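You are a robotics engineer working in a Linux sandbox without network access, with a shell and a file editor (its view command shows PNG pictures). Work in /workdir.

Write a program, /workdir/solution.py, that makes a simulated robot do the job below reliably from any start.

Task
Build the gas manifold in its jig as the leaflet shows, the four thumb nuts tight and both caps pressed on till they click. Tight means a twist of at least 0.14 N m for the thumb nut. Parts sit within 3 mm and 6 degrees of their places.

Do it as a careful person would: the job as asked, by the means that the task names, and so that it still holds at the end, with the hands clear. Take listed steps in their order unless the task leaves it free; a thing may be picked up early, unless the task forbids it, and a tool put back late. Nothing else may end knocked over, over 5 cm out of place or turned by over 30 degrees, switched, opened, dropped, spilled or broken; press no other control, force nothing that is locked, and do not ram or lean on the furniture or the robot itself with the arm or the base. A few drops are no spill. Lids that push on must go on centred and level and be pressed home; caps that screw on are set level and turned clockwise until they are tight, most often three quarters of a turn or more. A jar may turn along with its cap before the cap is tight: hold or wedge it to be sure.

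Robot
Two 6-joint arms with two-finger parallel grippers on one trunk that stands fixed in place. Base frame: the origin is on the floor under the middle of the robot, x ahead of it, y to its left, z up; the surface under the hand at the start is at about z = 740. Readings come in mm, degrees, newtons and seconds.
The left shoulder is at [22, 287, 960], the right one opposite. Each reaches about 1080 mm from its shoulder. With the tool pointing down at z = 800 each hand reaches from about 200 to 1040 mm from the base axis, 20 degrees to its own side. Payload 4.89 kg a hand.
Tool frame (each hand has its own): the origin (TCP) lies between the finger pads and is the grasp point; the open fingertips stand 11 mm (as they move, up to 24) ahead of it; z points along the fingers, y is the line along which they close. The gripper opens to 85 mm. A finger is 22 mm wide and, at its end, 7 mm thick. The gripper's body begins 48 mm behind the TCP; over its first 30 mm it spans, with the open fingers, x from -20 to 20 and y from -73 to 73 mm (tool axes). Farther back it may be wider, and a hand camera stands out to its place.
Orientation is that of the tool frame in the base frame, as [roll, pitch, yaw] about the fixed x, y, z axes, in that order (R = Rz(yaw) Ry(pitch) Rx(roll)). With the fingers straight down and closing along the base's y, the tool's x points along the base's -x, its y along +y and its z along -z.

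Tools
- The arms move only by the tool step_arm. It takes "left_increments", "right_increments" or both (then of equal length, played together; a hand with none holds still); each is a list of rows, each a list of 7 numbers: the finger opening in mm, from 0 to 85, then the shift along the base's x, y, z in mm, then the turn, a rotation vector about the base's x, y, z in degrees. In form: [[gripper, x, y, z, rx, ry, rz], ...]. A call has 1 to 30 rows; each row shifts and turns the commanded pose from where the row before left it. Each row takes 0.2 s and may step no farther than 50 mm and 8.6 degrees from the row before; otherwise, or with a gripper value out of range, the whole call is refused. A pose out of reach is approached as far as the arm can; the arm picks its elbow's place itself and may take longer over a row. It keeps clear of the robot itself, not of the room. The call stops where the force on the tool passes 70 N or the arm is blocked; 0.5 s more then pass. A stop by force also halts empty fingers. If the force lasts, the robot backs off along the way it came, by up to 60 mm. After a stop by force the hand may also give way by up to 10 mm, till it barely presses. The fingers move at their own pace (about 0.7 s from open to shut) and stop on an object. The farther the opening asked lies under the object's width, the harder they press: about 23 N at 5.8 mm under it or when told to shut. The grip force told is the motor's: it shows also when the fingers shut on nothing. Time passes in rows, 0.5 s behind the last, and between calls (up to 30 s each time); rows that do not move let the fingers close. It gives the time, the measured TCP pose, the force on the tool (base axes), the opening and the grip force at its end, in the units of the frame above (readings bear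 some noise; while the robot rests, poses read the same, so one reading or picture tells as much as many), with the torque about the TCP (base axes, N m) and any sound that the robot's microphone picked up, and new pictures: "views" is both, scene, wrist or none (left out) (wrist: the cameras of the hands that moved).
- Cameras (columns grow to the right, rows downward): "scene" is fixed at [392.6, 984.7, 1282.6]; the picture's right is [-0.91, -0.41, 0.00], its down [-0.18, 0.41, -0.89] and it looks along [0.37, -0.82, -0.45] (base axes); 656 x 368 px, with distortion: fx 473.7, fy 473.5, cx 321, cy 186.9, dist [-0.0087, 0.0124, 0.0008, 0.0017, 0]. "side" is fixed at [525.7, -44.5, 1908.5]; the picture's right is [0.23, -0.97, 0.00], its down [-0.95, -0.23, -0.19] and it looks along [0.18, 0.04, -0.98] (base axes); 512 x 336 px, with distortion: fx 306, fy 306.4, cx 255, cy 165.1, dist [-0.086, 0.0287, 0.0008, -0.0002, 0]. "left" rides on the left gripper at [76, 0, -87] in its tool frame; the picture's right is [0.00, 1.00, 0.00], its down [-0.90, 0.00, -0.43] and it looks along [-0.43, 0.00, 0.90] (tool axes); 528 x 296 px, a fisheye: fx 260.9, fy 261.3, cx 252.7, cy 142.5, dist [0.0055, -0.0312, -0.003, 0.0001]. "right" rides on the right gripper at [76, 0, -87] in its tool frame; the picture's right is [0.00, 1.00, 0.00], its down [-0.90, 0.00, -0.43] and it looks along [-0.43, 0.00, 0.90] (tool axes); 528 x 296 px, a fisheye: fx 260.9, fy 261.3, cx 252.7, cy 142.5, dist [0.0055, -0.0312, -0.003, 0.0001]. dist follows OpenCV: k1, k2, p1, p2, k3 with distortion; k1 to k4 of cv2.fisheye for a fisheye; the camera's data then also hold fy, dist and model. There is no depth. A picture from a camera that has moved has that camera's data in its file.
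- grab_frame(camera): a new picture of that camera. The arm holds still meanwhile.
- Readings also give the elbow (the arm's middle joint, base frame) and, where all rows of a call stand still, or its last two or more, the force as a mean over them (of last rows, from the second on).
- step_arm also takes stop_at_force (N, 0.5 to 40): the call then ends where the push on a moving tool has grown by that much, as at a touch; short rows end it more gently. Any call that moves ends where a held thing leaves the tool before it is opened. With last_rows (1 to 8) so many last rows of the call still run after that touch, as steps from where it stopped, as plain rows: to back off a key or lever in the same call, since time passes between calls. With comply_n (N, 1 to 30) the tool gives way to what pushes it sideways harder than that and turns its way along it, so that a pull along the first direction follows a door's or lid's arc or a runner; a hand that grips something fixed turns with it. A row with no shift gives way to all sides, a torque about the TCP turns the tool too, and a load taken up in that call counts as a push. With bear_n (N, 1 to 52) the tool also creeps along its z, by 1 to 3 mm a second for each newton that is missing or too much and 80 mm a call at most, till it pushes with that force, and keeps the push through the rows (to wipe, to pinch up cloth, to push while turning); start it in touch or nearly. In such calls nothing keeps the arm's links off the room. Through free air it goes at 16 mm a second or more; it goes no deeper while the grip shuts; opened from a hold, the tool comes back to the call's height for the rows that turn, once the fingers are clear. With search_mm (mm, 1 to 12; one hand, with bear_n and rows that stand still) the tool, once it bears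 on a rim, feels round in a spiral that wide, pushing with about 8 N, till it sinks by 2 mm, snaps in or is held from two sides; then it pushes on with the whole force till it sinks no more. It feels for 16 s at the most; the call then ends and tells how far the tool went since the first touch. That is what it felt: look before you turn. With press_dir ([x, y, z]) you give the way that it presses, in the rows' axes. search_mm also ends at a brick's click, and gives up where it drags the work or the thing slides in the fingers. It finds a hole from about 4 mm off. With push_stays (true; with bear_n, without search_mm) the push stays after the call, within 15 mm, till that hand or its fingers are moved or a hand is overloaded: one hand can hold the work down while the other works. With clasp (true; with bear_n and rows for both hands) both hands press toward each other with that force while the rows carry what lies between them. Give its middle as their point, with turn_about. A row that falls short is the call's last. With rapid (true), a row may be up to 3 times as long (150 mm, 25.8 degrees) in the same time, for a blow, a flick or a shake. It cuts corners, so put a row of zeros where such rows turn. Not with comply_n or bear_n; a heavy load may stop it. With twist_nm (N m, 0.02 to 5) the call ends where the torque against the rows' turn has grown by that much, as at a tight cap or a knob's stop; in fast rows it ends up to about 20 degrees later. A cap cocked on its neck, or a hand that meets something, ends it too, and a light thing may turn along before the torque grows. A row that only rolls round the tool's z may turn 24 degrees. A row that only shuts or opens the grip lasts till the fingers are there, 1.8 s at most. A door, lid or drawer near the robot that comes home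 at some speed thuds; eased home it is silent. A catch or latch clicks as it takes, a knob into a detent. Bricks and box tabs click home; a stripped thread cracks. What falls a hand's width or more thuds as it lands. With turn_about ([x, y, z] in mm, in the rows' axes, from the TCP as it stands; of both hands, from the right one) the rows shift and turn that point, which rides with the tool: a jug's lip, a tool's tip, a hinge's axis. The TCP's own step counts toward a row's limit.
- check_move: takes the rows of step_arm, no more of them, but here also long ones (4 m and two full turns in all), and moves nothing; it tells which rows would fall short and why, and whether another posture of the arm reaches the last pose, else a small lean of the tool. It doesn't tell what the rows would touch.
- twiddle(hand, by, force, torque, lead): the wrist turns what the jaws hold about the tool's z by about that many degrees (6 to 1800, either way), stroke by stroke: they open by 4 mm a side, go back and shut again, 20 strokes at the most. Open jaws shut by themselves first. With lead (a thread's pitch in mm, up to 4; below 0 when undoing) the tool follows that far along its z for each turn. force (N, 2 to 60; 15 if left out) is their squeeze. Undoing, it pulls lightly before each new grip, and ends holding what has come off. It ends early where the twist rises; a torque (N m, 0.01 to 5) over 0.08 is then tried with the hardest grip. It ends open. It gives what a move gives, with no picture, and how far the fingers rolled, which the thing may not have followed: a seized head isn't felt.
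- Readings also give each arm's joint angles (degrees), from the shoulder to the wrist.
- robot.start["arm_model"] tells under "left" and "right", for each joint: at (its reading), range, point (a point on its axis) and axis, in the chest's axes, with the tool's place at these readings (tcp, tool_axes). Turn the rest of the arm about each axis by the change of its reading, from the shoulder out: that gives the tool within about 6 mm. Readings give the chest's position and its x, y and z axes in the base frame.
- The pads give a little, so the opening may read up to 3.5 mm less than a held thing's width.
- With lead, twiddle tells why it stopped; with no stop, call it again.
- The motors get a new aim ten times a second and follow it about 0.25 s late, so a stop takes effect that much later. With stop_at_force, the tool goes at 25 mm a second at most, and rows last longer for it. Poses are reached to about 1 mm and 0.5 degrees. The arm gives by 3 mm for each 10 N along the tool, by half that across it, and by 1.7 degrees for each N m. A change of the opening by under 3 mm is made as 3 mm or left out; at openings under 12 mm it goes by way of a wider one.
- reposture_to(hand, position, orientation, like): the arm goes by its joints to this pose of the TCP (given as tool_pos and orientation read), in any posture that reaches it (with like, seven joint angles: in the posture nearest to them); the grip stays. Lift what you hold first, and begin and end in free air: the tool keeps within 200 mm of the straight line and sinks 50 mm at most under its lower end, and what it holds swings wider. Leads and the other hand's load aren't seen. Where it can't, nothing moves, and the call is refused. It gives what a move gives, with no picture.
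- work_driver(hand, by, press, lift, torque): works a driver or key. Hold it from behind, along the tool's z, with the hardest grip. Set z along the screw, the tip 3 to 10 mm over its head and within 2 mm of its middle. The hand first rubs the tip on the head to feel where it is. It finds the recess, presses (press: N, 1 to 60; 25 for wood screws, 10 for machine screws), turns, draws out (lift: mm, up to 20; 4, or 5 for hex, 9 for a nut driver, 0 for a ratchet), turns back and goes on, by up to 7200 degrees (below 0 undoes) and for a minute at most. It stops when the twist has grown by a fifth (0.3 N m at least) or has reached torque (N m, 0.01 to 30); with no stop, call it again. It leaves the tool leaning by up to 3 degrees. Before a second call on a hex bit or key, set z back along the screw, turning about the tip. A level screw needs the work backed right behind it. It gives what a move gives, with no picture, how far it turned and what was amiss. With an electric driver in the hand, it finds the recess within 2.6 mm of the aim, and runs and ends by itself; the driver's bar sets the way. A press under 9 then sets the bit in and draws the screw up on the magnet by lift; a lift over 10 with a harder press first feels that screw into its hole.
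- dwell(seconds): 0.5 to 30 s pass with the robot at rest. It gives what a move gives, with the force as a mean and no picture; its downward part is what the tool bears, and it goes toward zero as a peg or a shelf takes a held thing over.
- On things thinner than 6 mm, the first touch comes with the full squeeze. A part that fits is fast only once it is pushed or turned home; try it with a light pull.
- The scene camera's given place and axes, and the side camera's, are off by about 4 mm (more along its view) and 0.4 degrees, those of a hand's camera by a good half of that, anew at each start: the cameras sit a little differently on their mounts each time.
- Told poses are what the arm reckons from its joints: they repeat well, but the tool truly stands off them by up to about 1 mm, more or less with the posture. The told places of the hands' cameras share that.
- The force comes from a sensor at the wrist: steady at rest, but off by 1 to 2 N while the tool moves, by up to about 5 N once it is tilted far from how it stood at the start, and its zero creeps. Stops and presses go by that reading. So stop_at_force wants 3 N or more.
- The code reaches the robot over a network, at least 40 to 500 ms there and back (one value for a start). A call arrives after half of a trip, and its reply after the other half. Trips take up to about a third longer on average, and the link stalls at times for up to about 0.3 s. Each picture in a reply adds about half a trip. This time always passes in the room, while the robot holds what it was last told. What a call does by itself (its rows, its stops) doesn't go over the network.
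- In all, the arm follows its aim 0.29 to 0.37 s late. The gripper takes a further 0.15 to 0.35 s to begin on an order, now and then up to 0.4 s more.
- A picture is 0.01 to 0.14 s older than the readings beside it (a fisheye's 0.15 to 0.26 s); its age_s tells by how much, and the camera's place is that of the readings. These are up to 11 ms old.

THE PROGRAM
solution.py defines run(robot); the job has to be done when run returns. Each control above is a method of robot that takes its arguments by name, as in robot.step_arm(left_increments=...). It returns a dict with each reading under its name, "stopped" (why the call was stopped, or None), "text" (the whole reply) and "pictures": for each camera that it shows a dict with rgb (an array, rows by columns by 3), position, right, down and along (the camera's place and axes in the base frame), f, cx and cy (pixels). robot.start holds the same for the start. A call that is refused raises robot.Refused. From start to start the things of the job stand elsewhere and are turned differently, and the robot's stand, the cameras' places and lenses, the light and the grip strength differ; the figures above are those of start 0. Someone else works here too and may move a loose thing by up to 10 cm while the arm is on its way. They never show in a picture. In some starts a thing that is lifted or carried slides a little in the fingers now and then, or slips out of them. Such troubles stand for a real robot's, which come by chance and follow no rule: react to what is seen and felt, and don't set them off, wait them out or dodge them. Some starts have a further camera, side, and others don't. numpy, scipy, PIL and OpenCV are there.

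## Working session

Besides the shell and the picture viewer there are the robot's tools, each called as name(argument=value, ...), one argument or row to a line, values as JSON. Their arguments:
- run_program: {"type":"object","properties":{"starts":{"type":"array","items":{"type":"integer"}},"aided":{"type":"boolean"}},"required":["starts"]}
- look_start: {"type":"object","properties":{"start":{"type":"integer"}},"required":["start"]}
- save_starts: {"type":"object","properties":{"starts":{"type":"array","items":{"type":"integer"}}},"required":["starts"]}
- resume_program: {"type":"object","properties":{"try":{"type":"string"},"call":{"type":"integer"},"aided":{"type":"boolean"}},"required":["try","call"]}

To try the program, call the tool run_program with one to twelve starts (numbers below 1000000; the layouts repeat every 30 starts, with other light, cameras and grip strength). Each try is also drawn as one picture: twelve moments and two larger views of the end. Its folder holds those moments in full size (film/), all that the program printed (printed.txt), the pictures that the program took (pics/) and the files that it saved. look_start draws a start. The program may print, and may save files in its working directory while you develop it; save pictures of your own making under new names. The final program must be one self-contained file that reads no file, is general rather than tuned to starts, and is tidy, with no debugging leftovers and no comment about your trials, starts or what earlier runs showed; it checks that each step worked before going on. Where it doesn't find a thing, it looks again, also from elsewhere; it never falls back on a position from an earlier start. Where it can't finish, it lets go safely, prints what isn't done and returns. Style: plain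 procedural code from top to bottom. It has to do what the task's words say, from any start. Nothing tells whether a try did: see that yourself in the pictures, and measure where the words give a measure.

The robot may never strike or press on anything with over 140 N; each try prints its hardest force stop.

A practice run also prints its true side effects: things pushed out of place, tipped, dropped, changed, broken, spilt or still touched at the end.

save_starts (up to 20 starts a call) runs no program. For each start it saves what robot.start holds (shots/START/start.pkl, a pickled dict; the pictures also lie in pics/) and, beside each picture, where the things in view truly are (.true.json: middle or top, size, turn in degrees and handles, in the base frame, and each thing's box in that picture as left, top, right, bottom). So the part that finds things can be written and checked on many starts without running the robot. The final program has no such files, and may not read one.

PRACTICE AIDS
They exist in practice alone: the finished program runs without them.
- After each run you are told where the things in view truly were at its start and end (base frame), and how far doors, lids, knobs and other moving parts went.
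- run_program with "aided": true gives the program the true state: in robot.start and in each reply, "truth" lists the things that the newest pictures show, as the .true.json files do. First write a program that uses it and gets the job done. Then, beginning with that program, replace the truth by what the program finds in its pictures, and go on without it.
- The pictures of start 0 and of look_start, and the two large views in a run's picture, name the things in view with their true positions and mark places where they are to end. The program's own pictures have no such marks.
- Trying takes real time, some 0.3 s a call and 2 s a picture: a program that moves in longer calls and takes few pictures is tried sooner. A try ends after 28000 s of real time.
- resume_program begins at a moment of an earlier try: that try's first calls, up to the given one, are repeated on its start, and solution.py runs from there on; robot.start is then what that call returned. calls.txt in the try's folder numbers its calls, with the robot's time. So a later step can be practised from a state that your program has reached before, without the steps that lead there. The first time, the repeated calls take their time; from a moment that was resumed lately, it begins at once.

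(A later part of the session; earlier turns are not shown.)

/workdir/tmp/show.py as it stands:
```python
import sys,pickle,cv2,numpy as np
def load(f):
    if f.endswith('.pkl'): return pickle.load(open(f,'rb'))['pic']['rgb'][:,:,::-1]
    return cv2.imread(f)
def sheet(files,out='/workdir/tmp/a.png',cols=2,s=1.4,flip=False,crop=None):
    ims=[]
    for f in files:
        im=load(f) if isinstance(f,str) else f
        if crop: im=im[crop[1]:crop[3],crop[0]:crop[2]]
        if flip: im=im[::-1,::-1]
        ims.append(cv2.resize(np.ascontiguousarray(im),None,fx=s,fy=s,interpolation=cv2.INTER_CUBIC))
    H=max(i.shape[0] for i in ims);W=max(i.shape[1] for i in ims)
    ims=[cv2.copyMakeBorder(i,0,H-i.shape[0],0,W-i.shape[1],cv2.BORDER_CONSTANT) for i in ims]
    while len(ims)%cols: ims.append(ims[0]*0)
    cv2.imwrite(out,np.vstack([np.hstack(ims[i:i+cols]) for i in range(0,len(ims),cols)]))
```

View /workdir/start0/pics/000_scene.png

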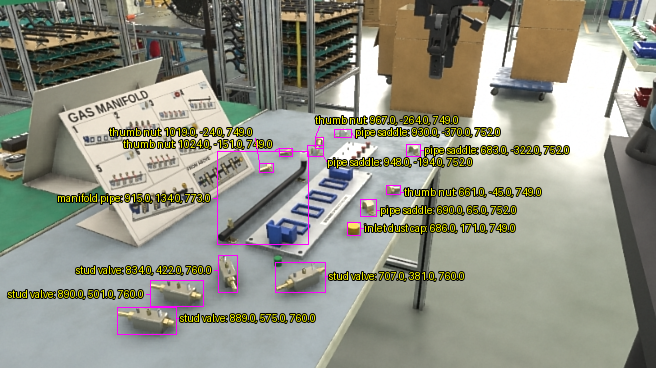

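View /workdir/tmp/a.png

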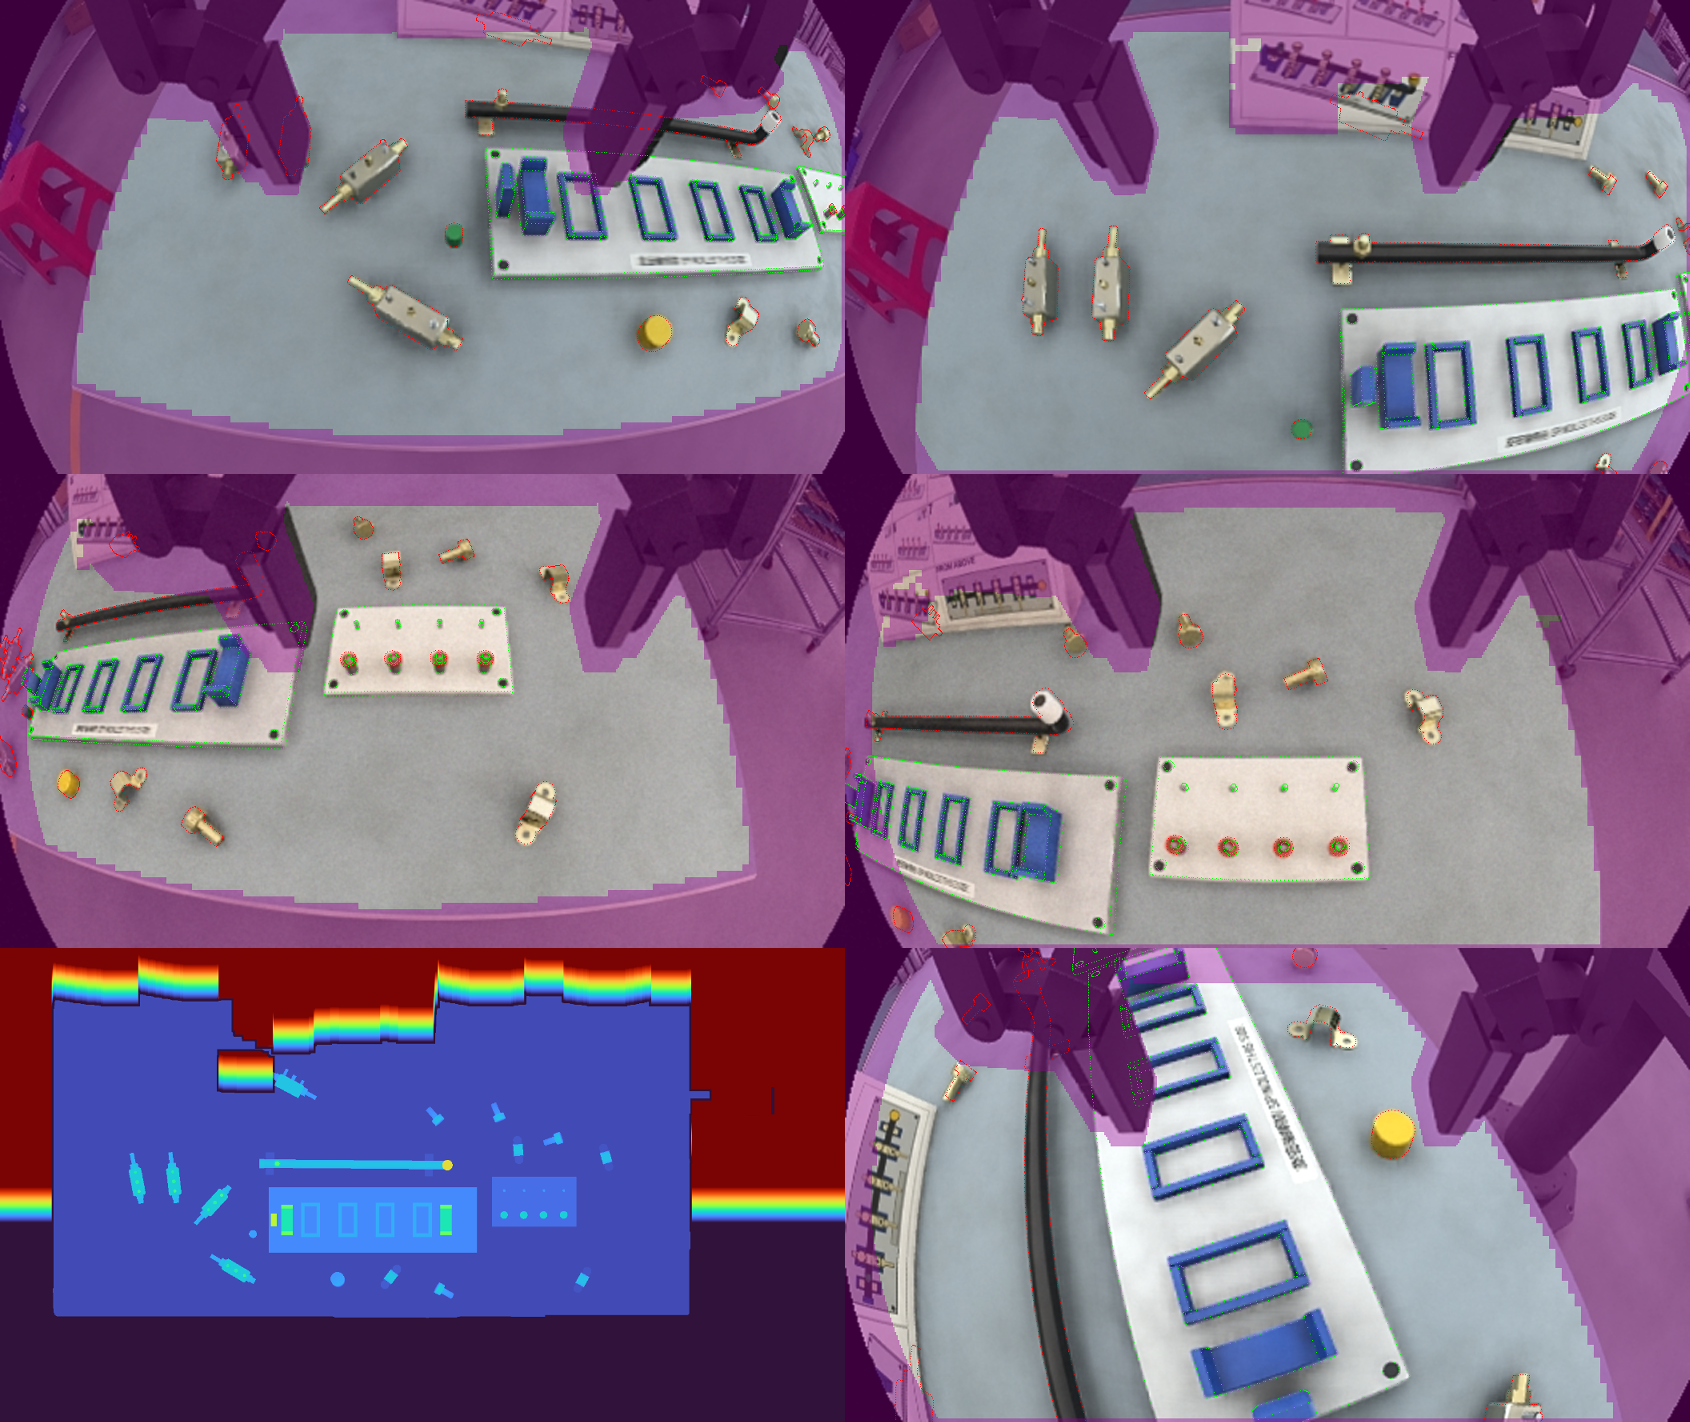

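```bash
cd /workdir/tmp && (OMP_NUM_THREADS=1 python vt.py 1 6 9 10 11 > o1.txt 2>&1 &  OMP_NUM_THREADS=1 python vt.py 13 18 20 24 26 28 > o2.txt 2>&1; wait); cat o1.txt o2.txt
```

```text
1 True True jig [854.88  61.79 740.  ] -0.1 tray [ 889.88 -274.78  738.83] [(array([-1.31,  2.6 ,  0.13]), array([-0.19, -0.1 ,  0.13]), array([ 0.  ,  0.  , -1.01])), (array([-1.67,  1.94,  1.32]), array([-0.01,  0.12,  0.14]), array([-1.04, -0.66, -0.66]))]
   20 seal0.65<[ 864. -215.  763.] tilt 10 true spigot seal [ 0.3 -0.1 -1. ] 0> seal0.63<[ 865. -255.  763.] tilt 8 true spigot seal [ 0.6 -0.3 -1.3] 0> seal0.61<[ 864. -295.  763.] tilt 8 true spigot seal [ 0.4 -0.4 -1.2] 0> seal0.62<[ 865. -336.  762.] tilt 8 true spigot seal [ 1.  -0.8 -2.4] 0> test0.69<[868. 514. 748.] tilt 8 true test point cap [ 0.1 -0.8 -0.4] 0> inle0.67<[921. 507. 752.] tilt 90 true inlet dust cap [-0.7 -2.5  3.3] 0> valv0.85 nut0.84 sadd0.89 sadd0.87 valv0.83 nut0.83 nut0.85 sadd0.87 valv0.82 sadd0.85 nut0.83 sadd0.58<[736. 261. 759.] tilt 111 true stud valve [32.3 15.3 -1.1] 0> valv0.56<[1073. -158.  791.] tilt 85 true pipe saddle [29.7 68.9 38.9] 0> nut0.90<[1224.  190.  749.] tilt 78 true manifold pipe [253.4   7.1 -23.9] 0>
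   missed [('manifold pipe', [971.0, 183.0, 773.0]), ('stud valve', [704.0, 246.0, 760.0])] t 0.4 2.9 52.8
6 True True jig [804.63  62.09 740.  ] -0.07 tray [1197.19  166.36  744.4 ] [(array([ 0.47,  0.86, -1.13]), array([-0.08,  0.11, -0.03]), array([ 0. ,  0. , -0.4])), (array([0.68, 0.85, 0.03]), array([ 0.2 , -0.04,  0.02]), array([-0.79,  1.45, -0.42]))]
   14 test0.69<[654. 436. 748.] tilt 0 true stud valve [-50.7   3.5 -12. ] 0> sadd0.60 nut0.55<[ 683. -197.  758.] tilt 180 true pipe saddle [10.2 14.3  5.7] 0> sadd0.73<[689. 228. 752.] tilt 136 true stud valve [16.9 80.4 -8. ] 0> nut0.83 nut0.91<[928. -77. 749.] tilt 78 true thumb nut [  2.3 -85.1   0.2] 77> valv0.83 valv0.82 sadd0.65 nut0.89 sadd0.65<[ 811. -435.  747.] tilt 1 true pipe saddle [ 1.6 -0.8 -4.7] 0> valv0.80 nut0.79 valv0.76<[886. 501. 759.] tilt 6 true stud valve [-0.8  0.6 -0.7] 0>
   missed [('manifold pipe', [979.0, 354.0, 773.0]), ('spigot seal', [814.0, -215.0, 764.0]), ('spigot seal', [814.0, -255.0, 764.0]), ('spigot seal', [814.0, -295.0, 764.0]), ('pipe saddle', [673.0, -211.0, 752.0]), ('spigot seal', [814.0, -335.0, 764.0])] t 0.3 2.8 31.6
9 True True jig [804.38 162.73 740.  ] -0.09 tray [ 838.54 -174.06  739.9 ] [(array([-0.35,  1.97, -2.57]), array([-0.16, -0.  , -0.33]), array([ 0.  ,  0.  , -0.53])), (array([ 0.28, -0.41,  1.85]), array([0.22, 0.07, 0.01]), array([-0.77,  2.38,  0.07]))]
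   20 seal0.69 seal0.69 seal0.64 seal0.64 test0.78<[995. 360. 747.] tilt 14 true stud valve [  34.6 -190.5  -13.3] 0> inle0.77<[673. 424. 753.] tilt 90 true stud valve [ -9.2 107.9  -7.4] 0> sadd0.63<[694.  17. 753.] tilt 154 true pipe saddle [13.3 10.   0.6] 0> valv0.82 valv0.83 sadd0.77 nut0.84 nut0.65 valv0.82 nut0.88<[ 665. -236.  749.] tilt 78 true pipe saddle [ -40.1 -123.3   -3.1] 0> nut0.81 sadd0.89 sadd0.86<[ 961. -175.  752.] tilt 0 true pipe saddle [-3.   2.6 -0.2] 0> valv0.78 valv0.58<[1049.   89.  752.] tilt 90 true thumb nut [45.5 44.1  3.2] 77> sadd0.56<[916.  23. 750.] tilt 12 true thumb nut [-66.5  39.5   0.6] 78>
   missed [('manifold pipe', [912.0, 170.0, 773.0]), ('pipe saddle', [681.0, 7.0, 752.0])] t 0.3 2.8 44.6
10 True True jig [854.62 111.65 740.  ] -0.04 tray [ 888.76 -225.61  739.66] [(array([-1.12,  0.53,  5.59]), array([-0.02,  0.3 , -0.08]), array([ 0.  ,  0.  , -0.31])), (array([ 0.01, -1.27, -0.75]), array([ 0.06, -0.01,  0.13]), array([-1.58,  0.12,  0.31]))]
   19 seal0.67<[ 862. -164.  765.] tilt 76 true spigot seal [-1.8  1.2  0.7] 0> seal0.66 seal0.64 seal0.64 test0.64<[991. 374. 747.] tilt 39 true test point cap [ 1.1  0.7 -0.9] 0> inle0.58<[729. 241. 750.] tilt 79 true inlet dust cap [ 0.4 -1.8  0.6] 0> nut0.92 valv0.81 valv0.82 sadd0.87 nut0.90 sadd0.87 sadd0.82 sadd0.84 nut0.86 valv0.80 valv0.72 nut0.88 sadd0.61<[992. 289. 754.] tilt 114 true test point cap [  1.5 -83.6   5.8] 0>
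   missed [('manifold pipe', [1002.0, 125.0, 773.0])] t 0.3 3.2 49.5
11 True True jig [804.67  11.73 740.  ] -0.1 tray [ 839.15 -325.4   740.28] [(array([ 3.08,  0.57, -2.23]), array([ 0.23, -0.06,  0.23]), array([ 0.  ,  0.  , -0.41])), (array([2.37, 0.15, 2.43]), array([0.04, 0.17, 0.21]), array([-1.31,  1.43, -0.39]))]
   24 seal0.71 seal0.69 seal0.68 seal0.70<[ 814. -387.  763.] tilt 7 true spigot seal [ 0.1 -1.5 -0.9] 0> test0.72<[799. 366. 748.] tilt 0 true stud valve [ 99.6 -14.4 -11.9] 0> inle0.67<[921. 400. 749.] tilt 89 true stud valve [ 79.7 139.6 -11.1] 0> nut0.87 nut0.90 sadd0.90 valv0.79 sadd0.89 valv0.81 nut0.80 valv0.82 nut0.89<[ 943. -230.  749.] tilt 78 true thumb nut [49.6 -3.5 -7.9] 180> sadd0.87 valv0.82 sadd0.89 sadd0.64<[939. 234. 757.] tilt 112 true stud valve [ 98.1 -26.4  -3.4] 0> sadd0.59<[937. -78. 742.] tilt 27 true manifold pipe [   0.7 -145.6  -30.7] 0> valv0.56<[1019. -134.  776.] tilt 46 true thumb nut [125.9  93.3  19.3] 180> valv0.56<[1049.  -56.  760.] tilt 0 true manifold pipe [ 112.6 -123.9  -12.9] 0> valv0.56<[1052. -334.  772.] tilt 107 true pipe saddle [85.1 -3.8 20.2] 0> valv0.77<[1137.   29.  757.] tilt 5 true manifold pipe [201.4 -38.7 -15.9] 0>
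   missed [('manifold pipe', [936.0, 68.0, 773.0])] t 0.3 3.3 49.1
13 True True jig [804.97 112.03 740.  ] -0.14 tray [ 840.88 -224.98  739.29] [(array([-1.01, -2.04, -3.44]), array([ 0.07, -0.13,  0.32]), array([0. , 0. , 0.4])), (array([0.64, 2.91, 1.12]), array([-0.15,  0.39, -0.31]), array([ 0.01, -2.18, -0.75]))]
   21 seal0.67 seal0.67 seal0.65 seal0.63 test0.66<[1074.  348.  748.] tilt 90 true stud valve [227.1 -29.1 -12.1] 0> inle0.67<[993. 471. 749.] tilt 94 true stud valve [146.1  94.2 -11.4] 0> sadd0.90 sadd0.90 sadd0.91 valv0.79 nut0.88 valv0.86<[721. 453. 760.] tilt 7 true stud valve [-0.4  1.3 -0.1] 0> sadd0.91 nut0.86<[ 695. -303.  748.] tilt 78 true thumb nut [-55.3  57.1  -0.7] 77> valv0.82<[675. 200. 757.] tilt 8 true stud valve [-1.6 -0.3 -2.9] 0> nut0.86 nut0.77 valv0.81 sadd0.57<[951. 254. 755.] tilt 117 true manifold pipe [  3.2 159.6 -18.2] 0> valv0.55<[1040.   19.  752.] tilt 90 true manifold pipe [ 91.6 -75.2 -20.7] 0> valv0.55<[1061.  261.  779.] tilt 52 true manifold pipe [113.5 166.5   5.7] 0>
   missed [('manifold pipe', [948.0, 94.0, 773.0])] t 0.4 3.0 42.4
18 True True jig [805.28  11.85 740.  ] -0.1 tray [ 839.9  -325.08  740.19] [(array([0.09, 0.81, 1.41]), array([0.18, 0.21, 0.16]), array([ 0.  ,  0.  , -0.74])), (array([ 2.7 ,  0.41, -0.66]), array([ 0.19, -0.03, -0.07]), array([ 0.08, -1.19, -0.03]))]
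   21 pipe0.56 seal0.68 seal0.69<[ 814. -306.  764.] tilt 8 true spigot seal [ 0.5 -0.6 -0.3] 0> seal0.70<[ 815. -345.  764.] tilt 8 true spigot seal [ 0.6 -0.2 -0.3] 0> seal0.67<[ 815. -385.  764.] tilt 6 true spigot seal [ 0.7 -0.3 -0.3] 0> test0.76<[818. 286. 746.] tilt 15 true stud valve [-90.2  32.  -13.7] 0> inle0.77<[651. 230. 749.] tilt 84 true stud valve [-78.9 -95.4 -11.3] 0> nut0.89 nut0.88 sadd0.85 valv0.79 valv0.78 nut0.90<[ 718. -361.  749.] tilt 78 true pipe saddle [ 60.7 -36.2  -3.2] 0> nut0.88 sadd0.86 sadd0.86 valv0.77 valv0.80 sadd0.87 valv0.58<[1026.  124.  752.] tilt 90 true manifold pipe [ 87.3 109.4 -20.8] 0> valv0.61<[1070.  185.  752.] tilt 90 true stud valve [162.  -68.8  -8. ] 0>
   missed [] t 0.3 2.8 30.2
20 True True jig [804.43 162.38 740.  ] -0.09 tray [ 838.96 -174.16  739.58] [(array([-2.08, -0.34, -3.79]), array([-0.1 ,  0.15,  0.11]), array([ 0.  ,  0.  , -0.81])), (array([ 1.03, -0.86,  5.19]), array([-0.02, -0.25, -0.03]), array([-1.02,  1.14, -0.93]))]
   20 pipe0.55 seal0.62<[ 813. -114.  766.] tilt 52 true spigot seal [-0.9  1.3  1.8] 0> seal0.64<[ 813. -153.  764.] tilt 10 true spigot seal [-0.9  1.6  0.2] 0> seal0.62<[ 813. -232.  765.] tilt 9 true spigot seal [-1.1  2.9  0.6] 0> seal0.63<[ 813. -193.  764.] tilt 10 true spigot seal [-0.8  2.3  0.2] 0> test0.71<[854. 415. 748.] tilt 9 true test point cap [ 0.4 -0.  -0.3] 0> inle0.70<[778. 623. 749.] tilt 88 true inlet dust cap [-0.8  0.9 -0. ] 0> sadd0.86 nut0.90 sadd0.80 valv0.79 valv0.85<[764. 442. 760.] tilt 9 true stud valve [-0.9  0.2 -0.1] 0> nut0.83 sadd0.78 valv0.74<[914. 392. 760.] tilt 0 true stud valve [-14.5  -2.8   0. ] 0> nut0.83 nut0.85 sadd0.72 valv0.77 valv0.56<[1091.  215.  760.] tilt 0 true manifold pipe [137.7  68.7 -12.9] 0>
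   missed [] t 0.3 3.0 37.3
24 True True jig [805.05 163.55 740.  ] -0.12 tray [ 839.82 -173.49  739.58] [(array([2.07, 0.82, 8.58]), array([0.24, 0.22, 0.36]), array([ 0.  ,  0.  , -0.44])), (array([-0.92,  0.32,  0.19]), array([ 0.08, -0.07, -0.28]), array([ 1.28,  1.49, -0.78]))]
   21 pipe0.57 seal0.71 seal0.69 seal0.68 seal0.66 test0.75<[658. 235. 747.] tilt 8 true test point cap [ 0.3  1.7 -1. ] 0> inle0.71<[663. 541. 753.] tilt 90 true inlet dust cap [-0.   2.1  3.8] 0> sadd0.82 nut0.83 sadd0.85 valv0.82 nut0.88 valv0.78<[713. 375. 760.] tilt 0 true stud valve [-10.9   1.5   0.2] 0> valv0.78 nut0.89 valv0.78 sadd0.81 sadd0.55<[ 941. -378.  751.] tilt 180 true pipe saddle [-14.6 -10.6  -0.9] 0> nut0.89 valv0.55<[1071.   29.  776.] tilt 65 true thumb nut [  9.4 117.9  26.6] 78> sadd0.63<[1090.  340.  755.] tilt 126 true manifold pipe [149.3 184.4 -17.9] 0>
   missed [('pipe saddle', [956.0, -367.0, 752.0])] t 0.3 3.0 44.8
26 True True jig [854.47  61.92 740.  ] -0.06 tray [ 889.14 -275.46  739.36] [(array([ 1.88,  1.25, -3.02]), array([0.12, 0.29, 0.24]), array([ 0.  ,  0.  , -0.43])), (array([1.14, 1.84, 2.25]), array([0.37, 0.01, 0.38]), array([-1.79,  0.25, -0.22]))]
   22 pipe0.60 seal0.70<[ 865. -216.  761.] tilt 7 true spigot seal [ 0.7 -1.4 -2.8] 0> seal0.69<[ 864. -255.  763.] tilt 8 true spigot seal [-0.3 -0.2 -0.7] 0> seal0.66 seal0.68<[ 864. -336.  762.] tilt 6 true spigot seal [-0.  -0.8 -1.5] 0> test0.75 inle0.77<[910. 323. 753.] tilt 90 true inlet dust cap [-3.4 -2.7  3.6] 0> nut0.90 valv0.87 sadd0.91 nut0.87 sadd0.90 sadd0.87 nut0.79 valv0.81 nut0.87 sadd0.90 valv0.83 sadd0.63<[734. 243. 751.] tilt 180 true stud valve [24.1  3.9 -8.9] 0> valv0.56<[1072.  181.  750.] tilt 69 true test point cap [ 68.5 -51.3   2.4] 0> valv0.59<[1094.  242.  778.] tilt 54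 true test point cap [90.7  9.5 29.9] 0> valv0.64<[1095.  -63.  752.] tilt 90 true manifold pipe [ 99.7 -27.8 -21.2] 0>
   missed [('stud valve', [710.0, 239.0, 760.0])] t 0.3 3.2 23.3
28 True True jig [804.19 212.51 740.  ] -0.21 tray [ 838.43 -124.83  739.65] [(array([ 0.52,  1.23, -0.26]), array([-0.1 ,  0.06,  0.22]), array([ 0.  ,  0.  , -1.08])), (array([-0.43, -0.9 ,  3.37]), array([ 0.07, -0.22, -0.18]), array([-0.61,  1.8 , -0.25]))]
   26 pipe0.58<[843.  75. 907.] tilt 132 true spigot seal [ 29.5 139.6 142.5] 0> pipe0.58<[733. 737. 862.] tilt 136 true stud valve [-44.4  99.7 101.6] 0> seal0.69 seal0.70 seal0.68 seal0.68 test0.68<[886. 528. 748.] tilt 0 true stud valve [ 109.3 -108.9  -11.8] 0> inle0.63<[1055.  518.  753.] tilt 90 true stud valve [-14.8  58.6  -7.2] 0> nut0.87 nut0.87<[671.  87. 749.] tilt 78 true thumb nut [-71.4 137.5  -0.2] 77> sadd0.83 nut0.83 nut0.82 sadd0.76 valv0.77 sadd0.84 valv0.82 valv0.80 sadd0.84 valv0.71<[1057.  456.  760.] tilt 0 true stud valve [-13.4  -3.3   0.2] 0> valv0.59<[1006.  259.  776.] tilt 49 true manifold pipe [65.4 46.6  3. ] 0> valv0.61<[1023.  150.  750.] tilt 77 true manifold pipe [ 81.9 -61.6 -23.5] 0> sadd0.64<[937. 378. 757.] tilt 105 true stud valve [-132.7  -81.1   -3.2] 0> valv0.66<[1067.  123.  762.] tilt 44 true manifold pipe [125.9 -89.3 -11.2] 0> sadd0.57<[942.  64. 750.] tilt 9 true thumb nut [-13.   82.1   1. ] 77> valv0.71<[1098.  332.  782.] tilt 45 true stud valve [  27.5 -126.6   21.8] 0>
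   missed [('manifold pipe', [941.0, 212.0, 773.0])] t 0.3 3.0 50.8
```

```bash
cd /workdir/tmp && cat > sv.py <<'E'
import sys,pickle
from show import sheet
fs=[f'/workdir/runs/013_start{i}/{n}.pkl' for i in (1,6,9,10,11,13,18,20,24,26,28,0) for n in sys.argv[1:]]
sheet(fs,'a.png',3,1.1,flip=True)
E
python sv.py left_s4; python - <<'E'
import pickle
d=pickle.load(open('/workdir/runs/013_start0/left_s4.pkl','rb')); print({k:v for k,v in d['pic'].items() if k!='rgb'}); print(d['last'].keys())
E
```

```text
{'position': array([ 773.3,  349.8, 1068.6]), 'right': array([0.    , 1.    , 0.0013]), 'down': array([ 9.035e-01, -6.000e-04,  4.286e-01]), 'along': array([ 0.4286,  0.0011, -0.9035]), 'f': 260.9, 'cx': 252.7, 'cy': 142.5, 'fy': 261.3, 'dist': array([ 0.0055, -0.0312, -0.003 ,  0.0001]), 'model': 'fisheye', 'age_s': 0.181}
dict_keys(['stopped', 'text', 'clock', 'left_tool_pos', 'left_orientation', 'left_contact_force', 'left_torque', 'left_opening', 'left_grasp_force', 'left_joint angles', 'left_elbow', 'right_tool_pos', 'right_orientation', 'right_contact_force', 'right_torque', 'right_opening', 'right_grasp_force', 'right_joint angles', 'right_elbow', 'chest position', 'chest axes', 'truth', 'arm_model', "right joints allow a turn about the tool's z of", "left joints allow a turn about the tool's z of"])
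```

View /workdir/tmp/a.png

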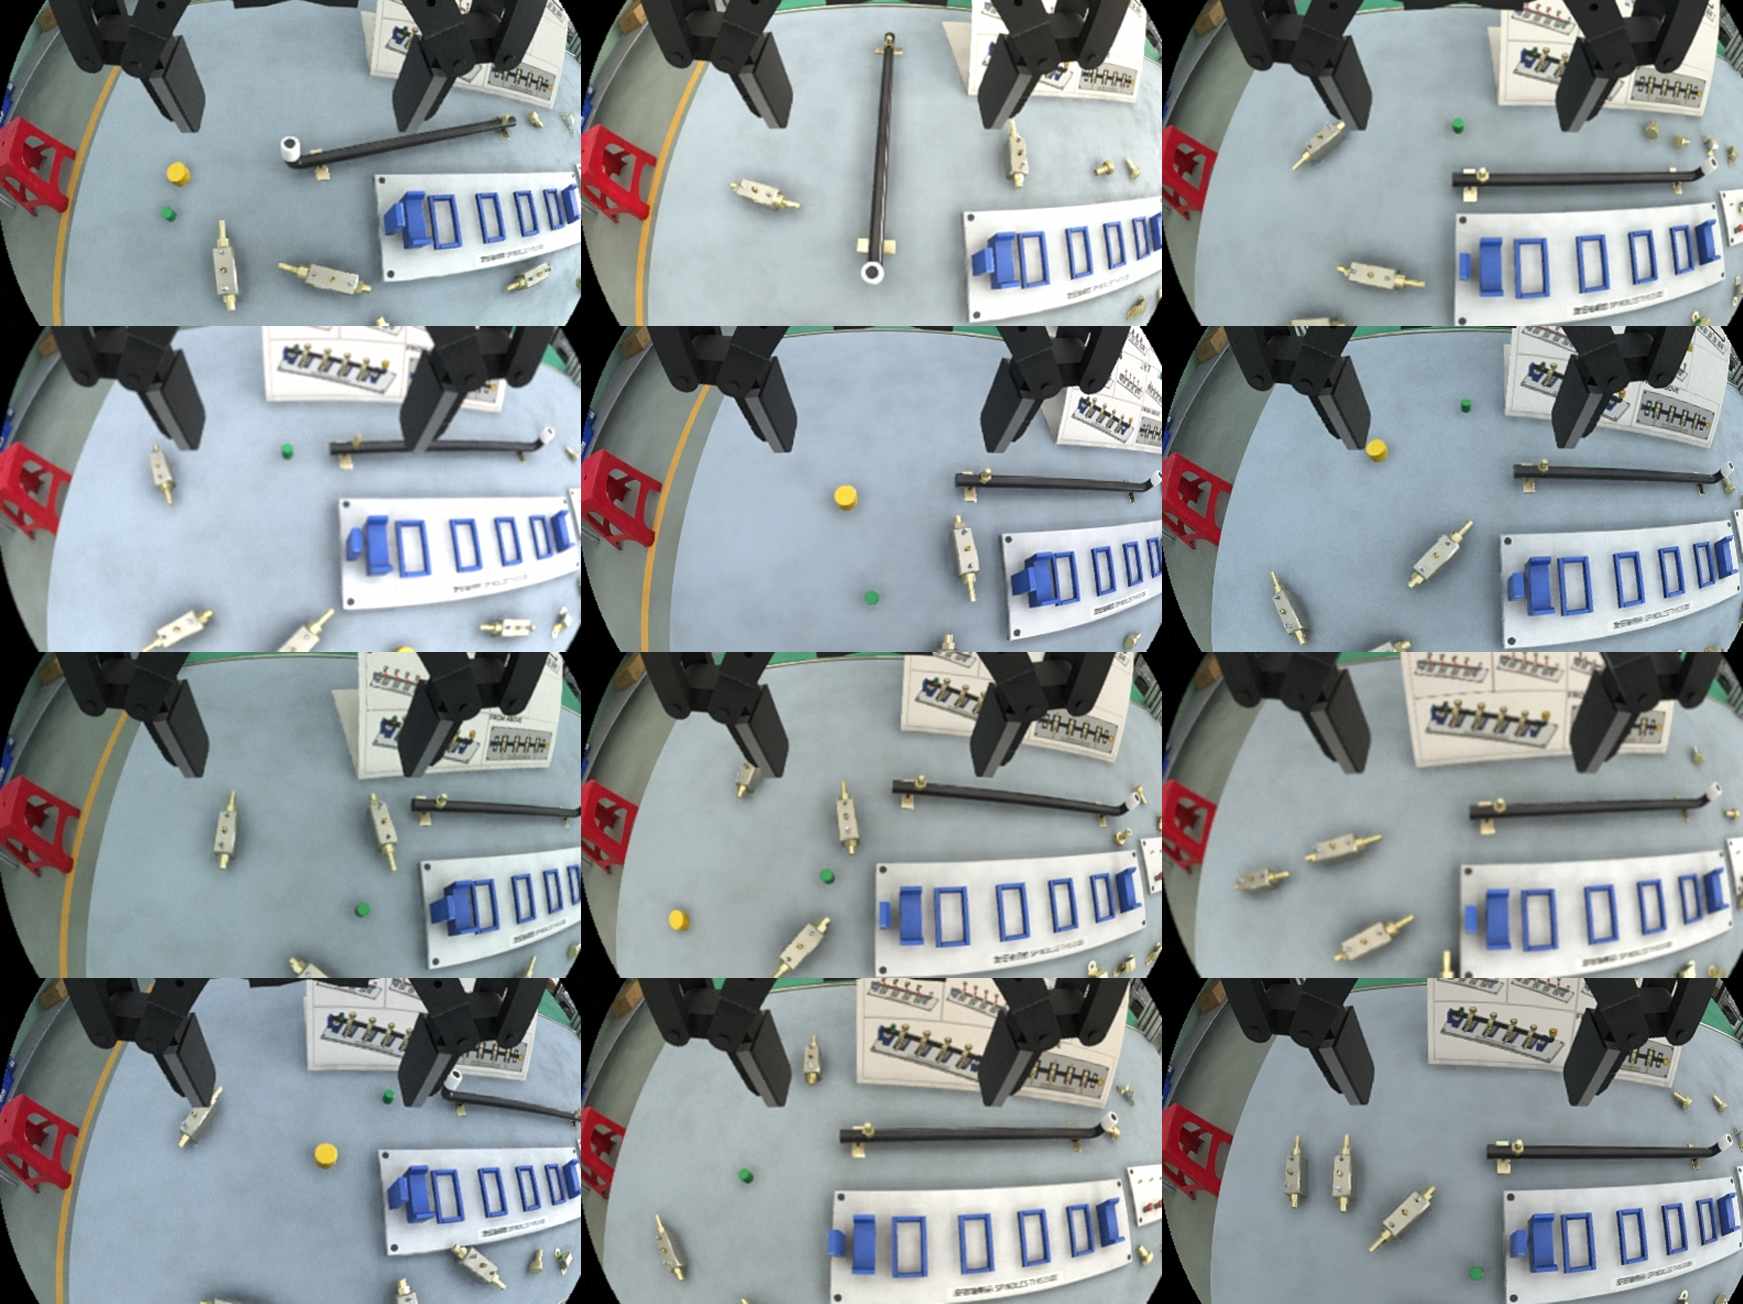

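```bash
cd /workdir/tmp && python sv.py right_s4; python - <<'E'
import pickle,glob,json
names={}
for f in glob.glob('/workdir/shots/*/pics/*.true.json'):
    for t in json.load(open(f))['things']: names.setdefault(t['name'],t)
for n,t in names.items(): print(n,t)
E
```

```text
manifold pipe {'name': 'manifold pipe', 'centre': [929.0, 211.0, 773.0], 'size': [387.0, 44.0, 67.0], 'yaw': -87.0, 'tilt': 0, 'foot_top_z': [740.0, 807.0], 'box': [109, 112, 226, 179]}
stud valve {'name': 'stud valve', 'centre': [653.0, 126.0, 760.0], 'size': [24.0, 101.0, 40.0], 'yaw': -158.0, 'tilt': 0, 'foot_top_z': [740.0, 780.0], 'box': [214, 204, 241, 230]}
pipe saddle {'name': 'pipe saddle', 'centre': [740.0, -245.0, 752.0], 'size': [18.0, 53.0, 23.0], 'yaw': 147.0, 'tilt': 0, 'foot_top_z': [740.0, 763.0], 'box': [319, 141, 336, 150]}
thumb nut {'name': 'thumb nut', 'centre': [1032.0, -227.0, 749.0], 'size': [22.0, 22.0, 35.0], 'yaw': 10.0, 'tilt': 78, 'foot_top_z': [733.0, 765.0], 'box': [278, 70, 290, 77]}
inlet dust cap {'name': 'inlet dust cap', 'centre': [830.0, 538.0, 749.0], 'size': [27.0, 27.0, 18.0], 'yaw': -173.0, 'tilt': 0, 'foot_top_z': [740.0, 758.0], 'box': [71, 212, 83, 222]}
test point cap {'name': 'test point cap', 'centre': [870.0, 444.0, 748.0], 'size': [15.0, 15.0, 17.0], 'yaw': -166.0, 'tilt': 0, 'foot_top_z': [740.0, 757.0], 'box': [100, 190, 107, 196]}
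spigot seal {'name': 'spigot seal', 'centre': [814.0, -115.0, 764.0], 'size': [14.0, 14.0, 4.0], 'yaw': -90.0, 'tilt': 0, 'foot_top_z': [762.0, 766.0]}
```

View /workdir/tmp/a.png

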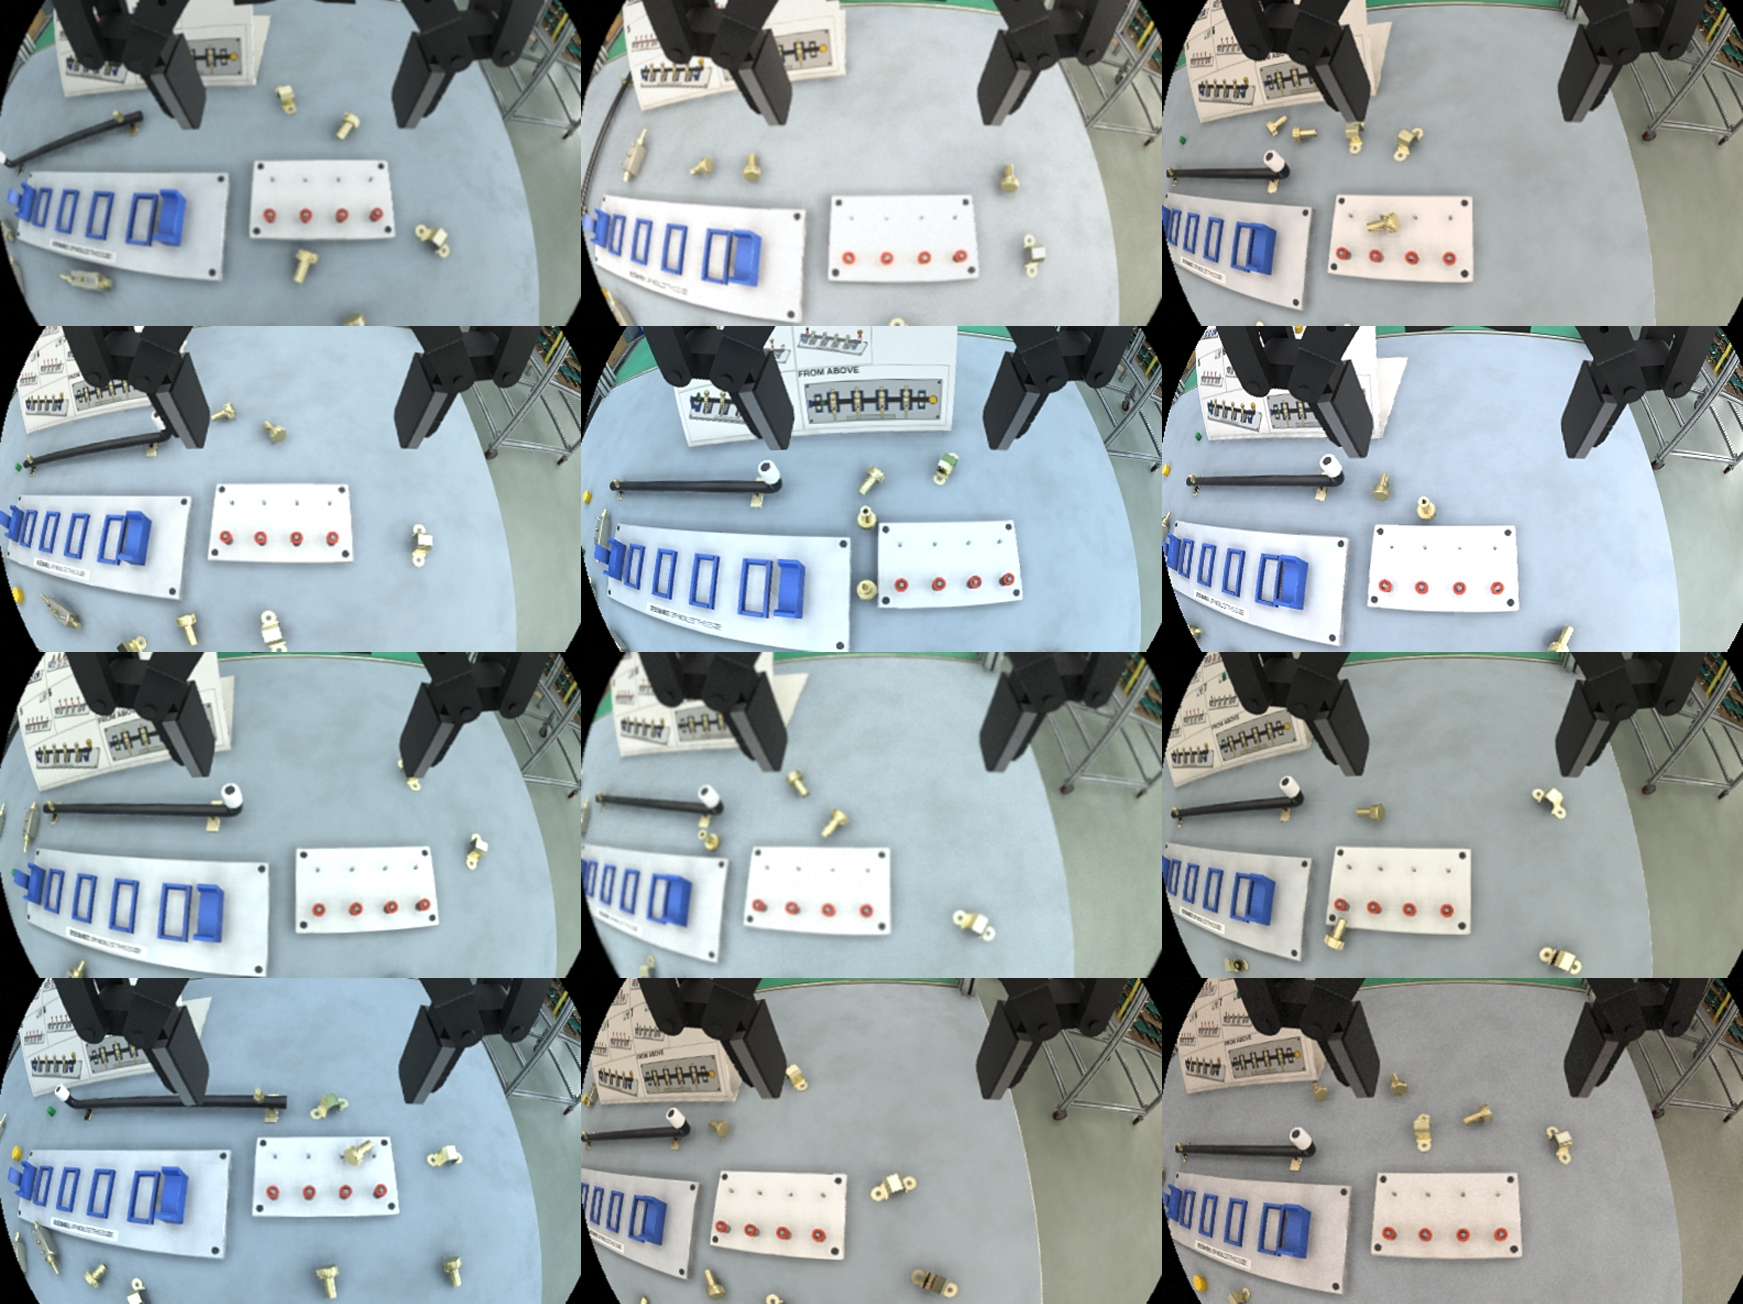

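```bash
cd /workdir/tmp && cat > mv.py <<'E'
from vt import *
ims=[]
for i,j in ((6,10),(6,7),(10,1),(24,4),(13,10),(26,1)):
    S,C,T=load(i); v=S[j]
    print(i,v['tab'])
    f=lambda a:cv2.cvtColor(np.clip(a,0,255).astype(np.uint8),cv2.COLOR_GRAY2BGR)
    ims+=[v['rgb'][:,:,::-1],f(100+v['colours'][...,1]*500),f(128+v['colours'][...,0]*250)]
sheet(ims,'a.png',3,1.1,flip=True)
E
python mv.py
```

```text
6 [ 5.42 -0.02 -0.03]
6 [ 5.36 -0.02 -0.03]
10 [ 5.36 -0.11 -0.08]
24 [ 5.16 -0.03 -0.06]
13 [ 5.42 -0.12 -0.08]
26 [ 5.19 -0.13 -0.1 ]
```

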